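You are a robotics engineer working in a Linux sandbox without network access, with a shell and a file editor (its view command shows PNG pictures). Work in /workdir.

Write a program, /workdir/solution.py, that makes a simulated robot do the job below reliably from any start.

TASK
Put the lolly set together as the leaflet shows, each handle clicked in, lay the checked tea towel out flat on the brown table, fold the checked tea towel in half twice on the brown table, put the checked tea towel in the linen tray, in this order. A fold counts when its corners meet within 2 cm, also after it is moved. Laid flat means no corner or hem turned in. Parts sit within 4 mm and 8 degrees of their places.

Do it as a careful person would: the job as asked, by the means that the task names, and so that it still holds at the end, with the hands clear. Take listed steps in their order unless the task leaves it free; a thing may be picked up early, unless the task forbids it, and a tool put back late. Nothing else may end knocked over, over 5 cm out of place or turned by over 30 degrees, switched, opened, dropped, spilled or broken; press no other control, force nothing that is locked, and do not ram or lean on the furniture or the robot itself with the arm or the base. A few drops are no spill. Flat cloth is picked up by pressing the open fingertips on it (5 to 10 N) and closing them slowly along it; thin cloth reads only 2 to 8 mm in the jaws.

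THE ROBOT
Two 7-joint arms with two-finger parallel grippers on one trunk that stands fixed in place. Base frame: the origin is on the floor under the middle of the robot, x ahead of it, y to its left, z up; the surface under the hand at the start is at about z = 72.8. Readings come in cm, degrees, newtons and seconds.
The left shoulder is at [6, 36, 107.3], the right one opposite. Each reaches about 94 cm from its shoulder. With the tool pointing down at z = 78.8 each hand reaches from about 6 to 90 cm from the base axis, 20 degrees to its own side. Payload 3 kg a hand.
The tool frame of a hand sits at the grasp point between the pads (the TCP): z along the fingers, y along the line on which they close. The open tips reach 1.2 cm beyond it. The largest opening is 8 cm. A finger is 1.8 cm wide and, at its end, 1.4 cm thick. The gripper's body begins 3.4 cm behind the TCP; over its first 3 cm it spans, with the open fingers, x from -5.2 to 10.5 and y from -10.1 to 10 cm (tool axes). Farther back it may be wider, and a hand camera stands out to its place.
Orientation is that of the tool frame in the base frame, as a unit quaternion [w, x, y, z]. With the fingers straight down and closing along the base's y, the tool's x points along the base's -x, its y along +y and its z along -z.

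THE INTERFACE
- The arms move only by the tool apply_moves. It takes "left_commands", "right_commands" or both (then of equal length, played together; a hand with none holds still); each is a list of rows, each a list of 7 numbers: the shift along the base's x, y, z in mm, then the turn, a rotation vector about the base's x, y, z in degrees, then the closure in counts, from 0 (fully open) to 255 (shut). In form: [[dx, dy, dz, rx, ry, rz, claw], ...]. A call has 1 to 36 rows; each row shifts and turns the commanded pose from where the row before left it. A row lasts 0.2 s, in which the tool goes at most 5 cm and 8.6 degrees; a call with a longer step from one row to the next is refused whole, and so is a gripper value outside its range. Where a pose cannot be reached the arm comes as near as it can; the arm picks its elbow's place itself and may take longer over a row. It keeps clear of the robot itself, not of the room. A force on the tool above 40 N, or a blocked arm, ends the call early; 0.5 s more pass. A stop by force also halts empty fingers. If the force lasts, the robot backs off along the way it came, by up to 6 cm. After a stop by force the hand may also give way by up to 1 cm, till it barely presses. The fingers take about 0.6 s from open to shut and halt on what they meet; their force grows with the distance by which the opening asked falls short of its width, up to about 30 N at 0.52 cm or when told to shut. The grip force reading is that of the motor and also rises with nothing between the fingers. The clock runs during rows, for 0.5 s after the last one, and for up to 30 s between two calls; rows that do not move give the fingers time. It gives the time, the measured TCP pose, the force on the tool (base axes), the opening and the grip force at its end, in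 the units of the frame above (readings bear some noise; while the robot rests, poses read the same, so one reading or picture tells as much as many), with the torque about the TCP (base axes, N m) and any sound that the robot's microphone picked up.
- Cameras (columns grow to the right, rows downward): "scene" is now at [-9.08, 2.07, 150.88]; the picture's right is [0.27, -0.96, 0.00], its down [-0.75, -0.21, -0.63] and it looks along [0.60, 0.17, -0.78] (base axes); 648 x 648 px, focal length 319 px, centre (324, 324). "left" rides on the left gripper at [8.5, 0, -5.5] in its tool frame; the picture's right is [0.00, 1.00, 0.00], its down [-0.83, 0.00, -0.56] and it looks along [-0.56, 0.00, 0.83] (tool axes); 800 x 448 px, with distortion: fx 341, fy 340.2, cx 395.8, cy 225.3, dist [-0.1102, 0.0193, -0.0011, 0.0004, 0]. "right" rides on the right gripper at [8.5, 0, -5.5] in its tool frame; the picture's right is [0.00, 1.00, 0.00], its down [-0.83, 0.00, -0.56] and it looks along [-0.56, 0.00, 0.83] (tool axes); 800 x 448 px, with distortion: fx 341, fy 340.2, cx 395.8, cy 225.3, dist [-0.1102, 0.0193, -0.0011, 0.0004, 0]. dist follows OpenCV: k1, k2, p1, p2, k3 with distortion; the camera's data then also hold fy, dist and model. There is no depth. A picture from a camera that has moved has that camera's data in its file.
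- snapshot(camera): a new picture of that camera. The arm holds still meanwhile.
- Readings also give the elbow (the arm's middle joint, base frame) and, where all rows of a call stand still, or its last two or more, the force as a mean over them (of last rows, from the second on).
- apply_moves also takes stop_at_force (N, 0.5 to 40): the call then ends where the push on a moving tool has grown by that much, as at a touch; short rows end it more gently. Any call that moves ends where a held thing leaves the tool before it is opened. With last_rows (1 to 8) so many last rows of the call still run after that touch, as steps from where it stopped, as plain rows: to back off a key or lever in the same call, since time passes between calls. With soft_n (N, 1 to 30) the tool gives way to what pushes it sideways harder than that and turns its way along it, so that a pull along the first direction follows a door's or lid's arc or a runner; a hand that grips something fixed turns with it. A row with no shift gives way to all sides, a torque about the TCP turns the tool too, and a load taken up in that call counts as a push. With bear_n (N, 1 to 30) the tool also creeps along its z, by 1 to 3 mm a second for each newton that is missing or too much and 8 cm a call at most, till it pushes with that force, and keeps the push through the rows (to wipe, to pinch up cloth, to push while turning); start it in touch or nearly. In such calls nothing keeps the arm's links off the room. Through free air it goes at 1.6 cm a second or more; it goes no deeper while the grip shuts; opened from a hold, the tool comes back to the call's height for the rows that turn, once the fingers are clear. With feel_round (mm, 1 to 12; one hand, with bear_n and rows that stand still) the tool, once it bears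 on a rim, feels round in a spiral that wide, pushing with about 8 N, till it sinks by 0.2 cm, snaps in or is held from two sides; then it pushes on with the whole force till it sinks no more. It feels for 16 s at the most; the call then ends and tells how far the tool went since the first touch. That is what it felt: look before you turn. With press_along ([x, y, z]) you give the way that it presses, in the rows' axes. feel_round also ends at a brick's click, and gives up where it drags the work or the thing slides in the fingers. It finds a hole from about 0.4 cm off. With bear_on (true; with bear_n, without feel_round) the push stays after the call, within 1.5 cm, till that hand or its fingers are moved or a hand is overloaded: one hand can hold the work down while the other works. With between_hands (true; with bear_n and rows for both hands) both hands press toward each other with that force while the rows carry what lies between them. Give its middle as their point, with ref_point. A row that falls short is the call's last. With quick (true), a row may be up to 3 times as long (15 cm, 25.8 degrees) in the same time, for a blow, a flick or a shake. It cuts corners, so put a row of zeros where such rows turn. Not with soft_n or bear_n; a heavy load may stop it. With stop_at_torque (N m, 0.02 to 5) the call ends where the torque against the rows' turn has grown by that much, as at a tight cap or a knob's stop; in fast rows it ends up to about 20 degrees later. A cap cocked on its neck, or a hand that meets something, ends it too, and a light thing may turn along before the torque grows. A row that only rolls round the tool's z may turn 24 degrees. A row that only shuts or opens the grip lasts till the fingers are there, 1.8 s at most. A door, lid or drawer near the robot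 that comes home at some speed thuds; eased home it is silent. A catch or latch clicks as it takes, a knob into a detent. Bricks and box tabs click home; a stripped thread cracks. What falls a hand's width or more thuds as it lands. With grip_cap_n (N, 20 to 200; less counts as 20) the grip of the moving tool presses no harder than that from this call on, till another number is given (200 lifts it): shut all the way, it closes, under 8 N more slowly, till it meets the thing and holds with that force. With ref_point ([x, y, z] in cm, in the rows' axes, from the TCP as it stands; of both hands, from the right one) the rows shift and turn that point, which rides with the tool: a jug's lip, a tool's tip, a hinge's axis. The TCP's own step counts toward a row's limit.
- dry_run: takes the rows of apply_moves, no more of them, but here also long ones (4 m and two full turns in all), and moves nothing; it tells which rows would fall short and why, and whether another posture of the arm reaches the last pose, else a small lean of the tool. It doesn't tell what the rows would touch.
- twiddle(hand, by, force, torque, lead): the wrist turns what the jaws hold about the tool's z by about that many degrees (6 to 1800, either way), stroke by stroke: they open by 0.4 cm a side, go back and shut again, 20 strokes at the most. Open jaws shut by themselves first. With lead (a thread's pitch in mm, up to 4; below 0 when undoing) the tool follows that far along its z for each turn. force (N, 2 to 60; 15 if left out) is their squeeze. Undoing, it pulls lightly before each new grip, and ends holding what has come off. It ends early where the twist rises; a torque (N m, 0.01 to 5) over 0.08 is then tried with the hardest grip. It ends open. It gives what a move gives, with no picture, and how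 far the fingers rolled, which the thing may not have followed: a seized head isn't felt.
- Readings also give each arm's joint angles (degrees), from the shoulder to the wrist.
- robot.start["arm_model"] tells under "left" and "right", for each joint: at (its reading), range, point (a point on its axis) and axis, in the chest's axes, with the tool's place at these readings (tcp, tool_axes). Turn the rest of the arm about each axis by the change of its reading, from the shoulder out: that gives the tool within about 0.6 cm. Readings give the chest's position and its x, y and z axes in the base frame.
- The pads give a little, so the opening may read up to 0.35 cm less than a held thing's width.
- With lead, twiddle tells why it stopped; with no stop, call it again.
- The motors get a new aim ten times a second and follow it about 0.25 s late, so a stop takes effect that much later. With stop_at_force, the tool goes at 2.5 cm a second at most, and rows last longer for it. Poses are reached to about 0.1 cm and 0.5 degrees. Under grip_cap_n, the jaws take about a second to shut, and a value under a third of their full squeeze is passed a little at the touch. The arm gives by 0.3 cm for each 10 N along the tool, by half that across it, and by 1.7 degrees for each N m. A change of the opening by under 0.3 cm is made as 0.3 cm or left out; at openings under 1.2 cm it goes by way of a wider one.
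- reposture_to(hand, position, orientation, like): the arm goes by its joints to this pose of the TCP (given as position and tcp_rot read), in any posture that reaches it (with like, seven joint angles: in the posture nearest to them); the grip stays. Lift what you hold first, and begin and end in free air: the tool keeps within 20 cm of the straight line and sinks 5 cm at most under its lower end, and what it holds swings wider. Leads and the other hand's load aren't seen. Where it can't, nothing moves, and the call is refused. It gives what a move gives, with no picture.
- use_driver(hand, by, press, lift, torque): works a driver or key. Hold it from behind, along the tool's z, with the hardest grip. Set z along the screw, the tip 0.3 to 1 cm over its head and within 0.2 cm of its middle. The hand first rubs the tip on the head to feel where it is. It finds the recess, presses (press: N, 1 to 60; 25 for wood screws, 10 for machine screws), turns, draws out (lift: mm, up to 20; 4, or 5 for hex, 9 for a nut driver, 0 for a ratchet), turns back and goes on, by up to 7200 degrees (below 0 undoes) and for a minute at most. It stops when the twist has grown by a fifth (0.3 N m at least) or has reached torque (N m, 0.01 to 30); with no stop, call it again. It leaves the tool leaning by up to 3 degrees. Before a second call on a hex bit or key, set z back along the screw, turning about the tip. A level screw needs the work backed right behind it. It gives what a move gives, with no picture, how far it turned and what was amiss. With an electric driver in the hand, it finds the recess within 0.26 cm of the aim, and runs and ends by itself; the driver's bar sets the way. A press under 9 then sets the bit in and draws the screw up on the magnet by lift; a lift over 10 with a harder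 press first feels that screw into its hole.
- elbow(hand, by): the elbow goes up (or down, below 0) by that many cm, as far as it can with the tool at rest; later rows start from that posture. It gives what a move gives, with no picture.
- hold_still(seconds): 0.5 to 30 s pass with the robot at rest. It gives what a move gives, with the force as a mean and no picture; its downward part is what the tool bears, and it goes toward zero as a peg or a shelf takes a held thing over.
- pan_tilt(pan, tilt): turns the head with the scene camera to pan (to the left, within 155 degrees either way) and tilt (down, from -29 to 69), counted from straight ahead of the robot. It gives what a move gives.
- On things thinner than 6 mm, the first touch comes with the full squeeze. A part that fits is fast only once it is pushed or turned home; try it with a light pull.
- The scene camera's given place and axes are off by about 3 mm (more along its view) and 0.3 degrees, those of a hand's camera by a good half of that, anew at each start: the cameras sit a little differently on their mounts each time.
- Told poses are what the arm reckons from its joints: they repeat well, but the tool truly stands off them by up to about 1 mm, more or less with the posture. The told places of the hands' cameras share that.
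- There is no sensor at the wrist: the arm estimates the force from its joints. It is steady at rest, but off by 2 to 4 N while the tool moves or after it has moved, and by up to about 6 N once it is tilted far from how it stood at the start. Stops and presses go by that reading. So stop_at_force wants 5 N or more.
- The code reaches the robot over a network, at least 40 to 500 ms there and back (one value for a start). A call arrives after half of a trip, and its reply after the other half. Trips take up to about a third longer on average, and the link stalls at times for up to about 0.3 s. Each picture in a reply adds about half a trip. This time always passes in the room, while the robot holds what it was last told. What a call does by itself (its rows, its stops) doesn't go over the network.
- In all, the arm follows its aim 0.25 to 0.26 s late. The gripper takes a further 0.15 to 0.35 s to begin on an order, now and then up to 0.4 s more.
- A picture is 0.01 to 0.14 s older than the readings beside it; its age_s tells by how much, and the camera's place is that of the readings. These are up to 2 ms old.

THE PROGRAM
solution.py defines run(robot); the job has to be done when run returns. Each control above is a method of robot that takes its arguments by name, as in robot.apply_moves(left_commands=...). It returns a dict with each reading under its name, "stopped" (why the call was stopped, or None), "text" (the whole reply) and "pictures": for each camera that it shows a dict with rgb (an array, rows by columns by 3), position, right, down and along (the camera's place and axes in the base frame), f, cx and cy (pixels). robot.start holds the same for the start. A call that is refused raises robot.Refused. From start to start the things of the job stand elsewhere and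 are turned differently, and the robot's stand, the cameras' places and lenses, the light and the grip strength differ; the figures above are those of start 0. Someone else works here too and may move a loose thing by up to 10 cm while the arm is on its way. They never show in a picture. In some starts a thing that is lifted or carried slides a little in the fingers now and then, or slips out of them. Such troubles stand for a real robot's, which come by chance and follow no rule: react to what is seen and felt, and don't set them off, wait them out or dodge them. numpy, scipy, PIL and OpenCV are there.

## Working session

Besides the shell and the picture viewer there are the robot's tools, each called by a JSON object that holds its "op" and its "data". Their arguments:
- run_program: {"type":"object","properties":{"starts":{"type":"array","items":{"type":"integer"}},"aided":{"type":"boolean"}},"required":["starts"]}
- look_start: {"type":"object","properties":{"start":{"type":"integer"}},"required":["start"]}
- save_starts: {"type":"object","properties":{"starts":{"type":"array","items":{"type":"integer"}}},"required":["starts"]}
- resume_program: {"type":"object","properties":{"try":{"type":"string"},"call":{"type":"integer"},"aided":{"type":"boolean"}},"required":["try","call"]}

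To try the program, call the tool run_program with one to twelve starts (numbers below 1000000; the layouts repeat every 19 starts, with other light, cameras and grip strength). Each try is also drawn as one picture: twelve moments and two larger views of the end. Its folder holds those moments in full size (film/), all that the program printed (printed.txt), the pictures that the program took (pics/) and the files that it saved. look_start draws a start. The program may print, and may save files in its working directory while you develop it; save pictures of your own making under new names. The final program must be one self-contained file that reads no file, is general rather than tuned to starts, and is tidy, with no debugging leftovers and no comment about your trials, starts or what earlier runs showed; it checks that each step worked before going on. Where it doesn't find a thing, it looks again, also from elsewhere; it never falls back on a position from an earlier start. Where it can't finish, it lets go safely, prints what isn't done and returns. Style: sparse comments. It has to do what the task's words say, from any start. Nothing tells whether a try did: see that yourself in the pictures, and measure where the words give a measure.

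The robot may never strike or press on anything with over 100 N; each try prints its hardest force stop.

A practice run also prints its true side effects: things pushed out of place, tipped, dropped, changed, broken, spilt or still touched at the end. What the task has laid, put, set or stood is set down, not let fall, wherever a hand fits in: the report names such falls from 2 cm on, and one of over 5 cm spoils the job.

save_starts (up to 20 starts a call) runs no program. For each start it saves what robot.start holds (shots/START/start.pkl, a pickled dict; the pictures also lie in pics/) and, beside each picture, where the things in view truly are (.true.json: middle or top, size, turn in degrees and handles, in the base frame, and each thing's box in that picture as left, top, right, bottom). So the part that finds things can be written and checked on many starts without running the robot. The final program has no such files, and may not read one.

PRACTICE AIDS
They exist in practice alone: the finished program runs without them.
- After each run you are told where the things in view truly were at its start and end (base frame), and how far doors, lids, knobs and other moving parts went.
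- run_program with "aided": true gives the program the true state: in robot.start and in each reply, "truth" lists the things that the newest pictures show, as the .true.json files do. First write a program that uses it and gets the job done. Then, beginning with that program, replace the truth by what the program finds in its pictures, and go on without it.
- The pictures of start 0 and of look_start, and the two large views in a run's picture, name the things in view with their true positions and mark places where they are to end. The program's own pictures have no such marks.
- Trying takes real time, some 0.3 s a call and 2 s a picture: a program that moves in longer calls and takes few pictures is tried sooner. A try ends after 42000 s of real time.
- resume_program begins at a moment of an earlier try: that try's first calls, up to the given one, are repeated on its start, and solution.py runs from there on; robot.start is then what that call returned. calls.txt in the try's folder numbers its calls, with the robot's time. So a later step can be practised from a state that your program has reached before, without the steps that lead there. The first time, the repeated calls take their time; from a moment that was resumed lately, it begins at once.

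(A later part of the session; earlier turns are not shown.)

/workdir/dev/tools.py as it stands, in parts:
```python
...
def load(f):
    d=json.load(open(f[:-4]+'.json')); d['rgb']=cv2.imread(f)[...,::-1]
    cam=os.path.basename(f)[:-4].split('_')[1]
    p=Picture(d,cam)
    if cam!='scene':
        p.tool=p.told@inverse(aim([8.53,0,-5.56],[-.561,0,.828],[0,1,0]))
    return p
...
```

```bash
cd /workdir && cat src/10_vision.py; sed -n 1,83p src/12_models.py | grep -n -i -E "LONG|SHORT|RIDGE|NIP|HALF|LANE|SHEET|PACKET|PLATE|BALL|LEAFLET|TABLE"; grep -n -A12 "^def hiders" src/*.py; grep -n -A14 "^def find_heap" src/*.py; python3 - <<E
import pickle
d=pickle.load(open('shots/0/start.pkl','rb'))
print(d['arm_model']['left']['range'],d['arm_model']['right']['range'])
E
```

```text
# ---------------------------------------------------------------- colours

def ramp(value, off, on):
    return np.clip((value - off) / (on - off), 0, 1)


def tints(rgb):
    """Log ratios red/green and green/blue, and the brightness."""
    rgb = rgb.astype(np.float32)
    ln = np.log(rgb + 6)
    return ln[..., 0] - ln[..., 1], ln[..., 1] - ln[..., 2], rgb.max(-1)


def brownness(a, b):
    return ramp(a, 0.08, 0.14) * ramp(b - a, 0.1, 0.04) * ramp(a + b, 1.0, 0.85) * ramp(a - b, 0.2, 0.14)


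def backdrop(rgb):
    """The table's colour all over the picture, with its sheen and the cast of the light."""
    small = cv2.resize(rgb, None, fx=0.125, fy=0.125, interpolation=cv2.INTER_AREA).astype(np.float32)
    brown, log = brownness(*tints(small)[:2])[..., None], np.log(small + 6)
    level = ((log * brown).sum((0, 1)) + 30 * (log.mean() + [0.3, 0, -0.26])) / (brown.sum() + 30)
    for reach in (12, 5, 4):
        weight = brown * np.exp(-((log - level).mean(-1, keepdims=True) / 0.4) ** 2)
        level = ((cv2.GaussianBlur(log * weight, (0, 0), reach) + 0.03 * level)
                 / (cv2.GaussianBlur(weight, (0, 0), reach)[..., None] + 0.03))
    return cv2.resize(np.exp(level).astype(np.float32) - 6, rgb.shape[1::-1])


def background(picture):
    """The pixels that look toward the table's top, and those that look past it to the floor."""
    if picture.table is None:
        return np.float32(0), np.float32(1)
    pixels = np.stack(np.meshgrid(np.arange(1.5, picture.width, 4), np.arange(1.5, picture.height, 4)), -1)
    falling = picture.rays(pixels)[..., 2] < -0.1
    top = falling & (picture.table.distance(picture.on_level(pixels, picture.table.pose[2, 3])) < 0.1)
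    return [cv2.resize(mask.astype(np.float32), (picture.width, picture.height)) for mask in (top, falling & ~top)]


def colour_map(picture, colour):
    """How much each pixel looks like one of the colours of the job, from 0 to 1."""
    if colour not in picture.cache:
        a, b, light = tints(cv2.GaussianBlur(picture.rgb, (0, 0), 0.6))
        a0, b0, light0 = tints(backdrop(picture.rgb))
        da, db, lighter = a - a0, b - b0, np.log((light + 6) / (light0 + 6))
        grey = ramp((a + b) / (a0 + b0), 0.62, 0.36) * ramp(light, 25, 45)
        deep = ramp(da + db + 0.4 * np.maximum(lighter, 0), 0.28, 0.5) * ramp(da, 0.02, 0.1) * ramp(light, 30, 55)
        washed_out = ramp(lighter, 0.19, 0.29) * ramp(da - 0.35 * db, -0.075, -0.04) * ramp(light, 150, 180)
        glaring = ramp(light, 235, 250) * ramp(lighter, 0.08, 0.15) * ramp(b, 0.03, 0.07)
        top, floor = background(picture)
        picture.cache.update(
            orange=np.max([deep * ramp(db - da - 0.25 * floor, -0.33, -0.26), washed_out * ramp(db - da, -0.08, -0.01),
                           glaring * top], 0),
            blue=ramp(a + b, -0.2, -0.45) * ramp(b, 0.0, -0.12),
            green=ramp(a, 0.05, -0.2) * ramp(b + 0.5 * a, 0.2, 0.4),
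            pale=grey * ramp(a + b, -0.6, -0.35) * ramp(b - a, 0.3, 0.18),
            check=ramp(b - a, 0.12, 0.2) * ramp(a, -0.04, -0.09) * ramp(b + a, 0.25, 0.15) * ramp(b, -0.06, -0.01),
            cloth=grey * ramp(b, -0.2, -0.12) * ramp(b, 0.5, 0.4),
            wood=ramp(db - da, 0.07, 0.13) * ramp(da, 0.12, 0.05) * ramp(db, -0.06, -0.01) * ramp(da, -0.35, -0.25),
            brown=brownness(a, b),
            black=ramp(light / np.median(light[-150:, 250:-250]), 0.7, 0.45))
    return picture.cache[colour]


# ---------------------------------------------------------------- shapes

class Hull:
    """A convex solid."""

    def __init__(self, corners):
        self.corners = np.asarray(corners, float)
        hull = ConvexHull(self.corners)
        self.planes, face = np.unique(hull.equations.round(6), axis=0, return_inverse=True)
        face = face.ravel()
        edges = [(*np.delete(hull.simplices[i], k), face[i], face[j])
                 for i, near in enumerate(hull.neighbors) for k, j in enumerate(near) if face[i] < face[j]]
        self.edges, self.faces = np.hsplit(np.array(edges), 2)

    def distance(self, points):
        """Signed distance, which near edges errs on the short side."""
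        return (points @ self.planes[:, :3].T + self.planes[:, 3]).max(-1)

    def entry(self, eye, points, grow):
        """Where the line from the eye (0) through each point (1) enters the solid; inf if it misses."""
        height = self.planes[:, :3] @ eye + self.planes[:, 3] - grow
        rate = (points - eye) @ self.planes[:, :3].T
        cut = -height / np.where(np.abs(rate) < 1e-9, 1e-9, rate)
        near, far = np.where(rate < 0, cut, -np.inf).max(1), np.where(rate >= 0, cut, np.inf).min(1)
        return np.where((near < far) & (far > 0), near, np.inf)

    def outline(self, eye, spacing):
        """Points on the silhouette and the outward direction at each."""
        facing = self.planes[:, :3] @ eye + self.planes[:, 3] > 0
        a, b = self.corners[self.edges[facing[self.faces[:, 0]] != facing[self.faces[:, 1]]].T]
        outward = unit(np.cross(b - a, a - eye))
        outward *= np.sign(((a - self.corners.mean(0)) * outward).sum(1, keepdims=True))
        counts = np.maximum(1, np.round(norm(np.cross(b - a, unit(a - eye))) / spacing)).astype(int)
        edge = np.repeat(np.arange(len(a)), counts)
        share = (np.arange(len(edge)) - (np.cumsum(counts) - counts)[edge] + 0.5) / counts[edge]
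        return a[edge] + share[:, None] * (b - a)[edge], outward[edge]


def box(low, high):
    return Hull(list(itertools.product(*zip(low, high))))


def taper(*levels):
    """Solid through rectangles given as (z, width in x, width in y)."""
    return Hull([(i * wx / 2, j * wy / 2, z) for z, wx, wy in levels for i in (-1, 1) for j in (-1, 1)])


def turned(*levels):
    """Solid through circles given as (z, diameter)."""
    return Hull([heading(a) * d / 2 + z * Z for z, d in levels for a in np.arange(0, 360, 18)])


class Shape:
    def __init__(self, name, colour, hulls, rests=(), grain=0.6):
        self.name, self.colour, self.hulls = name, colour, hulls
        self.corners = np.vstack([h.corners for h in hulls])
        self.middle = (self.corners.min(0) + self.corners.max(0)) / 2
        self.radius = norm(self.corners - self.middle).max()
        self.rests = [self.resting(R) for R in rests or [np.eye(3)]]
        skin = []
        for hull in hulls:
            for a, b, c in hull.corners[ConvexHull(hull.corners).simplices]:
                n = int(1.5 * max(norm(b - a), norm(c - a), norm(c - b)) / grain) + 1
                skin += [a + (i * (b - a) + j * (c - a)) / n for i in range(n + 1) for j in range(n + 1 - i)]
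        skin = np.vstack([self.corners, skin])
        skin = skin[self.distance(skin) > -0.01]
        self.skin = skin[np.unique(np.round(skin / grain), axis=0, return_index=True)[1]]

    def resting(self, R):
        return frame(-at_height(R @ self.middle, (self.corners @ R.T)[:, 2].min()), R)

    def distance(self, points):
        return np.min([h.distance(points) for h in self.hulls], 0)


class Thing:
    def __init__(self, shape, pose, leaning=False):
        self.shape, self.pose, self.leaning = shape, pose, leaning

    @property
    def middle(self):
        return apply(self.pose, self.shape.middle)

    @property
    def skin(self):
        return apply(self.pose, self.shape.skin)

    @property
    def lowest(self):
        return float(apply(self.pose, self.shape.corners)[:, 2].min())

    def distance(self, points):
        return self.shape.distance(apply(inverse(self.pose), points))

    def entry(self, eye, points, grow):
        back = inverse(self.pose)
        return np.min([h.entry(apply(back, eye), apply(back, points), grow) for h in self.shape.hulls], 0)

    def outline(self, picture, spacing=4.0):
        eye = apply(inverse(self.pose), picture.eye)
        pixel = norm(eye - self.shape.middle) / picture.focal[0]
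        found = [h.outline(eye, spacing * pixel) for h in self.shape.hulls]
        points, outward = (np.vstack(part) for part in zip(*found))
        free = np.all([np.isinf(h.entry(eye, points + k * pixel * outward, 0.0))
                       for h in self.shape.hulls for k in (0.5, 2.5)], 0)
        return points[free], outward[free]

    def draw(self, picture, canvas, value=1):
        for hull in self.shape.hulls:
            a, b = apply(self.pose, hull.corners)[hull.edges.T]
            points = np.linspace(a, b, 5).reshape(-1, 3)
            points = points[picture.depth(points) > 1.0]
            if len(points) > 2:
                rim = cv2.convexHull(np.round(16 * picture.project(points)).astype(np.int32))
                cv2.fillConvexPoly(canvas, rim, value, shift=4)
        return canvas


23:LEAFLET = Shape("leaflet", "pale", [Hull([(x, y, z) for x, z in ((-9.65, 0), (9.65, 0), (5.3, 26.4)) for y in (-21, 21)])], grain=2.0)
24:TABLE = Shape("table", "brown", [box((0, -64, -3), (70, 64, 0))], grain=30.0)
25:PLATE = Shape("plate", "black", [box((-15, -52, 70), (16.5, 52, 74))], grain=30.0)
26:LONG, SHORT = 51.4, 35.4
27:DIAGONAL = float(np.hypot(LONG, SHORT))
28:CORNERS = np.array([(1, 1, 0), (1, -1, 0), (-1, -1, 0), (-1, 1, 0)]) * [SHORT / 2, LONG / 2, 0]
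29:SHEET = Shape("towel", "cloth", [taper((0, SHORT, LONG), (2, SHORT, LONG))], grain=2.0)
30:LANE = Shape("half", "cloth", [box((0, -LONG / 4, 0), (SHORT, LONG / 4, 2))], grain=2.0)
31:PACKET = Shape("quarter", "cloth", [box((0, -LONG / 4, 0), (SHORT / 2, LONG / 4, 2))], grain=2.0)
32:TABLE_HEIGHT = 72.8
33:HALF = np.sign(CORNERS) * [LONG / 4, SHORT / 2, 0] + (2.5 - LONG / 4) * X
34:HALF_DROP = 23.5
35:RIDGE, NIP = 5.9, 1.6  # The opening with which a ridge is pinched up, and how far inside a hem.
56:BALL = Shape("ball", "pale", [turned(*((ARM_RADIUS * np.sin(a), 2.1 * ARM_RADIUS * np.cos(a)) for a in (-1.2, -0.4, 0.4, 1.2)))],
src/16_world.py:125:def hiders(picture, things=()):
src/16_world.py-126-    return list(things) + ([] if picture.tool is None else fingers(picture.tool, picture.opening))
src/16_world.py-127-
src/16_world.py-128-
src/16_world.py-129-def shadow(picture, things, grow=2):
src/16_world.py-130-    canvas = np.zeros((picture.height, picture.width), np.uint8)
src/16_world.py-131-    for thing in things:
src/16_world.py-132-        thing.draw(picture, canvas)
src/16_world.py-133-    return morph(canvas, cv2.MORPH_DILATE, grow)
src/16_world.py-134-
src/16_world.py-135-
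src/16_world.py-136-def towel_map(picture):
src/16_world.py-137-    """Pixels of the checked cloth, told from other pale things by its green stripes."""
src/16_world.py:105:def find_heap(picture, table):
src/16_world.py-106-    """Points that fill the crumpled towel."""
src/16_world.py-107-    plan = Plan(table.pose, (0, 70), (-50, 64), 1.5)
src/16_world.py-108-    footprint = plan.lay(picture, towel_map(picture)) > 0.5
src/16_world.py-109-    return np.vstack([plan.points[footprint & (plan.lay(picture, towel_map(picture), z) > 0.5)] + z * Z for z in (0.5, 2, 3.5)])
src/16_world.py-110-
src/16_world.py-111-
src/16_world.py-112-def coverage(thing, pictures, others):
src/16_world.py-113-    """Share of the thing's unhidden outside that shows its colour."""
src/16_world.py-114-    inner = thing.middle + 0.85 * (thing.skin - thing.middle)
src/16_world.py-115-    seen = [np.zeros(1)]
src/16_world.py-116-    for picture in pictures:
src/16_world.py-117-        shown = picture.inside(picture.project(inner))
src/16_world.py-118-        for other in hiders(picture, others):
src/16_world.py-119-            shown &= other.entry(picture.eye, inner, 0.1) > 1
[[-164.0, 164.0], [-99.0, 99.0], [-164.0, 164.0], [6.0, 174.0], [-164.0, 164.0], [-33.0, 179.0], [-209.0, 119.0]] [[-164.0, 164.0], [-99.0, 99.0], [-164.0, 164.0], [6.0, 174.0], [-164.0, 164.0], [-33.0, 179.0], [-209.0, 119.0]]
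```

```bash
cd /workdir && cat dev/v11.py dev/sm.py; ls -t dev/*.py | head -12
```

```text
# v11.py RUN:call:camera ... : the outline in the last such picture up to a logged call
from v4 import *
ims=[]
for a in sys.argv[1:]:
    r,n,cam=a.split(':'); room=load_room(r); num=numbered(r); room.hidden=lambda p:shadow(p,hiders(p,room.things(room.tray)),3)
    l=next(l for l in open(rundir(r)+'/log.txt') if l.startswith('[%s '%n)); t=float(l.split()[1][:-1])+.5*('.' not in l.split()[1])+.01
    p=load(num[max(k for k in num if k<=t and cam in num[k])]); p.table=room.table
    o=Outline(room,p); im=np.ascontiguousarray(p.rgb[...,::-1]).astype(np.uint8).copy(); h=room.hidden(p); im[h]=im[h]*[1,.7,.7]
    for q in p.project(o.points): cv2.circle(im,(int(q[0]),int(q[1])),1,(0,255,255),-1)
    for q in p.project(o.hems): cv2.circle(im,(int(q[0]),int(q[1])),2,(0,0,255),-1)
    ims.append(cv2.resize(im,(560,314),interpolation=cv2.INTER_AREA))
tile(ims,2)
# sm.py run-prefix [starts]: one compact line per cycle
import sys,re,glob
for d in sorted(glob.glob(f'/workdir/runs/{sys.argv[1]}_start*')):
    if sys.argv[2:] and d.split('start')[1] not in sys.argv[2:]: continue
    out=[]; on=False
    for l in open(d+'/log.txt'):
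        m=re.match(r'\[(\d+) \S+ (\d+)r\]\s+(.*)',l)
        if not m: continue
        n,t,s=m.groups(); w=s.split()
        r1=lambda x:' '.join(('%.1f'%float(v)).replace('0.','.',abs(float(v))<.95) for v in re.findall(r'-?\d+\.?\d*|inf',x))
        if w[0]=='ASSEMBLED' or w[0]=='felt': on or out.append(f'{t}r'); on=True
        if not on: continue
        if w[0]=='hang': out.append('h%.0f'%float(w[1]))
        elif w[0]=='stretch': out.append('s%.0f'%float(w[2]))
        elif w[0]=='taut': out.append('t%.0f'%float(w[1]))
        elif w[0]=='SHEET': out.append(f'c{n}')
        elif w[0]=='FLAWS': out.append('['+r1(s)+']')
        elif w[0]=='IRON': out.append('I')
        elif w[0] in('MISSED','NO','SHORT'): out.append(w[0])
        elif w[0]=='TROUBLE': out.append(f'c{n} !'+re.split(r' -?\d',s[8:])[0].replace('the towel','T')[:36]+f' {t}r\n   ')
        elif w[0] in('FOLD1','FOLD2','PACKET','SUCCESS'): out.append(f'c{n} '+w[0]+('['+r1(s[6:].split('|')[0])+']' if '|' in s else '')+' '+' '.join(re.findall(r'(?<=\d\d:)[\d.]+|(?<=max )[\d.]+',s))+(f' {t}r\n   ' if w[0]=='SUCCESS' else ''))
    print(d.split('_')[-1],*out)
dev/t24.py
dev/t23.py
dev/lib.py
dev/x_post.py
dev/v11.py
dev/v10.py
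dev/v9.py
dev/v4.py
dev/t22.py
dev/t21.py
dev/sm.py
dev/e.py
```

```bash
cd /workdir && grep -h -E "up 1|FOLD1|place " runs/11[3-5]_start*/log.txt | sed -E 's/^\[[^]]*\] //' | cut -c1-200 | head -42; cat dev/t21.py
```

```text
place [ 3.32 13.7 ] 72
up 1 10.1,-20.5,3.4 -21.0,-9.6,5.2 -24.1,-8.7,6.1 9.0,-20.8,3.5 03:1.1(-1.1,-0.3,0.1) 12:3.3(-3.1,0.8,0.9) [0.27, 0.27]
FOLD1 [ 0.3   1.33 -0.08] [0.56 1.24] | 12.8,-13.6,0.1 -18.5,-1.7,0.1 -21.5,-1.1,0.6 11.7,-13.6,0.2 03:1.1(-1.1,-0.0,0.1) 12:3.1(-3.0,0.6,0.5) [6.0, 6.04]
place [ 3.32 13.7 ] 72
up 1 -23.3,-10.0,3.4 8.0,-21.2,5.2 9.9,-21.7,3.9 -23.1,-9.9,3.4 03:0.2(0.2,0.1,0.0) 12:2.4(2.0,-0.5,-1.3) [0.3, 0.27]
FOLD1 [0.1  0.55 0.19] [1.2  0.24] | -21.2,-3.1,0.6 11.2,-12.0,0.8 13.4,-12.5,0.2 -20.8,-2.9,0.2 03:0.5(0.4,0.2,-0.3) 12:2.3(2.2,-0.5,-0.6) [6.0, 5.97]
place [ 4.1  -5.38] -75
up 1 -21.7,20.1,4.2 12.0,28.8,3.7 12.7,29.0,3.6 -21.3,20.8,4.3 03:0.8(0.3,0.7,0.1) 12:0.8(0.7,0.3,-0.1) [0.26, 0.26]
FOLD1 [0.99 0.51 0.07] [0.5  0.27] | -19.1,12.2,0.1 15.4,20.7,0.1 15.6,21.8,0.3 -18.9,12.9,0.1 03:0.7(0.2,0.7,0.0) 12:1.1(0.2,1.1,0.2) [5.97, 6.04]
place [ 4.1  -5.38] -75
up 1 -21.2,19.6,4.4 12.8,27.6,3.9 13.0,28.4,3.6 -20.8,20.7,4.5 03:1.1(0.3,1.1,0.1) 12:0.9(0.2,0.8,-0.3) [0.26, 0.26]
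FOLD1 [ 1.68  0.89 -0.09] [0.67 0.46] | -18.8,12.4,0.1 15.8,21.0,0.1 15.8,22.0,0.2 -18.5,12.9,0.1 03:0.7(0.3,0.6,0.0) 12:1.0(0.0,1.0,0.1) [5.97, 6.02]
place [1.15 5.23] 69
up 1 -27.7,-18.7,3.5 5.8,-30.0,3.7 6.5,-30.1,3.3 -26.9,-18.8,3.5 03:0.8(0.8,-0.1,0.0) 12:0.8(0.7,-0.0,-0.4) [0.28, 0.25]
FOLD1 [-0.58  0.8  -0.  ] [0.53 0.32] | -24.5,-10.5,0.1 8.9,-23.1,0.2 9.6,-22.9,0.0 -23.9,-10.4,0.0 03:0.6(0.6,0.1,-0.1) 12:0.7(0.7,0.2,-0.2) [6.03, 5.98]
place [1.15 5.23] 69
up 1 -26.8,-18.1,3.6 6.0,-30.0,3.9 6.5,-30.0,3.4 -26.5,-18.1,3.4 03:0.4(0.3,-0.1,-0.2) 12:0.7(0.5,0.1,-0.5) [0.3, 0.3]
FOLD1 [-0.28  0.3   0.17] [0.54 0.55] | -23.7,-10.7,0.1 9.7,-22.5,0.3 10.0,-22.2,0.0 -23.8,-10.5,0.0 03:0.2(-0.1,0.2,-0.1) 12:0.5(0.3,0.2,-0.3) [6.05, 6.05]
place [  5.83 -11.59] -63
up 1 8.2,23.2,3.9 -22.8,7.4,3.4 -24.6,7.7,3.3 7.1,23.0,3.5 03:1.3(-1.2,-0.2,-0.4) 12:1.8(-1.8,0.3,-0.1) [0.25, 0.25]
FOLD1 [-0.16  1.46 -0.1 ] [0.15 0.98] | 11.8,16.6,0.0 -20.3,1.1,0.0 -21.6,1.2,0.6 10.0,17.4,0.2 03:1.9(-1.7,0.8,0.2) 12:1.5(-1.3,0.1,0.6) [6.03, 6.03]
place [4.1  8.74] 75
up 1 13.1,-25.9,3.6 -20.5,-17.7,4.0 -21.2,-15.3,4.0 12.4,-23.9,4.5 03:2.2(-0.7,1.9,0.9) 12:2.5(-0.7,2.4,0.0) [0.23, 0.23]
FOLD1 [-0.11  1.03 -0.32] [0.34 0.54] | 15.7,-18.9,0.1 -18.0,-9.8,1.8 -19.1,-8.8,0.1 14.2,-15.6,0.1 03:3.6(-1.5,3.3,0.0) 12:2.3(-1.1,1.0,-1.7) [6.03, 6.01]
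place [ 3.1  14.18] 69
up 1 -23.8,-6.4,4.1 7.9,-18.9,4.2 8.1,-20.8,3.8 -24.0,-7.5,3.8 03:1.2(-0.2,-1.1,-0.3) 12:1.9(0.3,-1.9,-0.4) [0.3, 0.3]
FOLD1 [ 0.21  0.96 -0.04] [0.58 0.43] | -22.1,-1.1,0.1 10.0,-11.9,0.1 10.8,-14.2,0.9 -22.2,-1.7,0.5 03:0.7(-0.1,-0.6,0.4) 12:2.6(0.8,-2.3,0.8) [6.0, 5.99]
place [11.92 -4.26] -45
up 1 -22.8,5.7,3.6 2.4,30.3,5.4 2.8,28.2,1.6 -22.7,3.8,4.1 03:2.0(0.1,-1.9,0.5) 12:4.4(0.3,-2.1,-3.8) [0.24, 0.24]
FOLD1 [0.66 1.52 0.32] [0.93 1.12] | -17.4,0.0,0.7 9.2,23.7,0.3 6.1,24.8,0.1 -17.7,-1.7,0.1 03:1.9(-0.3,-1.8,-0.6) 12:3.3(-3.0,1.2,-0.2) [6.0, 6.04]
place [11.92 -4.26] -45
up 1 3.4,29.9,3.6 -22.6,6.5,3.4 -23.9,6.7,3.8 1.1,30.2,3.9 03:2.3(-2.3,0.3,0.3) 12:1.4(-1.3,0.2,0.4) [0.28, 0.3]
FOLD1 [ 0.78  1.8  -0.29] [0.47 0.66] | 8.5,25.2,0.1 -17.0,0.3,0.4 -17.6,-0.2,0.9 7.4,24.4,1.4 03:1.9(-1.2,-0.8,1.3) 12:0.9(-0.6,-0.5,0.5) [5.98, 5.98]
place [10.44 -0.48] -30
up 1 -26.1,-0.0,3.6 -7.1,29.1,3.8 -6.6,30.0,3.9 -25.3,0.3,4.0 03:0.9(0.8,0.3,0.4) 12:1.0(0.5,0.9,0.1) [0.25, 0.25]
FOLD1 [ 0.21  0.64 -0.06] [0.25 1.08] | -18.8,-3.6,0.3 -0.5,26.4,0.0 1.5,26.1,0.4 -17.5,-4.3,0.0 03:1.5(1.3,-0.7,-0.3) 12:2.1(2.0,-0.3,0.4) [5.99, 5.98]
place [ 3.3 13.2] 72
up 1 -21.8,-12.2,3.7 10.5,-24.0,6.0 11.1,-21.7,3.9 -22.0,-11.6,3.5 03:0.8(-0.3,0.7,-0.2) 12:3.2(0.6,2.4,-2.1) [0.24, 0.24]
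FOLD1 [-0.02  0.35 -0.07] [0.95 0.38] | -19.1,-4.0,1.5 14.7,-12.8,0.1 13.6,-13.9,0.1 -19.8,-3.3,0.1 03:1.8(-0.8,0.7,-1.4) 12:1.6(-1.1,-1.1,0.0) [5.98, 6.01]
place [ 4.1  -5.39] -75
up 1 12.6,29.0,3.5 -20.4,20.4,4.3 -21.7,22.7,4.2 12.0,30.0,3.6 03:1.2(-0.7,1.0,0.1) 12:2.6(-1.2,2.3,-0.1) [0.31, 0.29]
FOLD1 [-0.17  1.23 -0.08] [0.61 0.5 ] | 15.5,21.2,0.9 -18.8,12.3,0.1 -19.3,13.1,0.3 15.1,21.8,0.9 03:0.7(-0.4,0.6,0.0) 12:0.9(-0.5,0.7,0.2) [6.05, 6.05]
import re,sys,glob,numpy as np
rows=[]
for f in sorted(glob.glob('/workdir/runs/*_start*/log.txt')):
    run=f.split('/')[-2]
    if int(run.split('_')[0])<int(sys.argv[1]): continue
    pl=ln=up=None
    for l in open(f):
        if '] place' in l: pl=int(l.split()[-1])
        if 'pinch left right' in l: ln=re.findall(r'\((\d+), (\d+)\)',l)
        pr=lambda l:[[float(x) for x in m] for m in re.findall(r'\d\d:([\d.]+)\((\S+?),(\S+?),(\S+?)\)',l)]
        if '] up 1' in l: up=pr(l)
        if '] FOLD1' in l and pl is not None and len(pr(l))==2:
            a=np.radians(pl); u=np.array([np.cos(a),np.sin(a)]); v=np.array([-u[1],u[0]])
            c=np.array([[float(x) for x in m] for m in re.findall(r' (-?\d+\.\d),(-?\d+\.\d),(-?\d+\.\d)',l)])
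            f3=lambda P:' '.join('%4.1f %4.1f %4.1f |'%(np.dot(p[1:3],u),np.dot(p[1:3],v),p[3]) for p in P)
            rows.append((max(int(x[0]) for x in ln),f"{run[:11]:11} {pl:4} {'/'.join(x[0] for x in ln):5} up {f3(up)}| {f3(pr(l))} {max(p[0] for p in pr(l))}"))
for r in sorted(rows): print(r[1])
```

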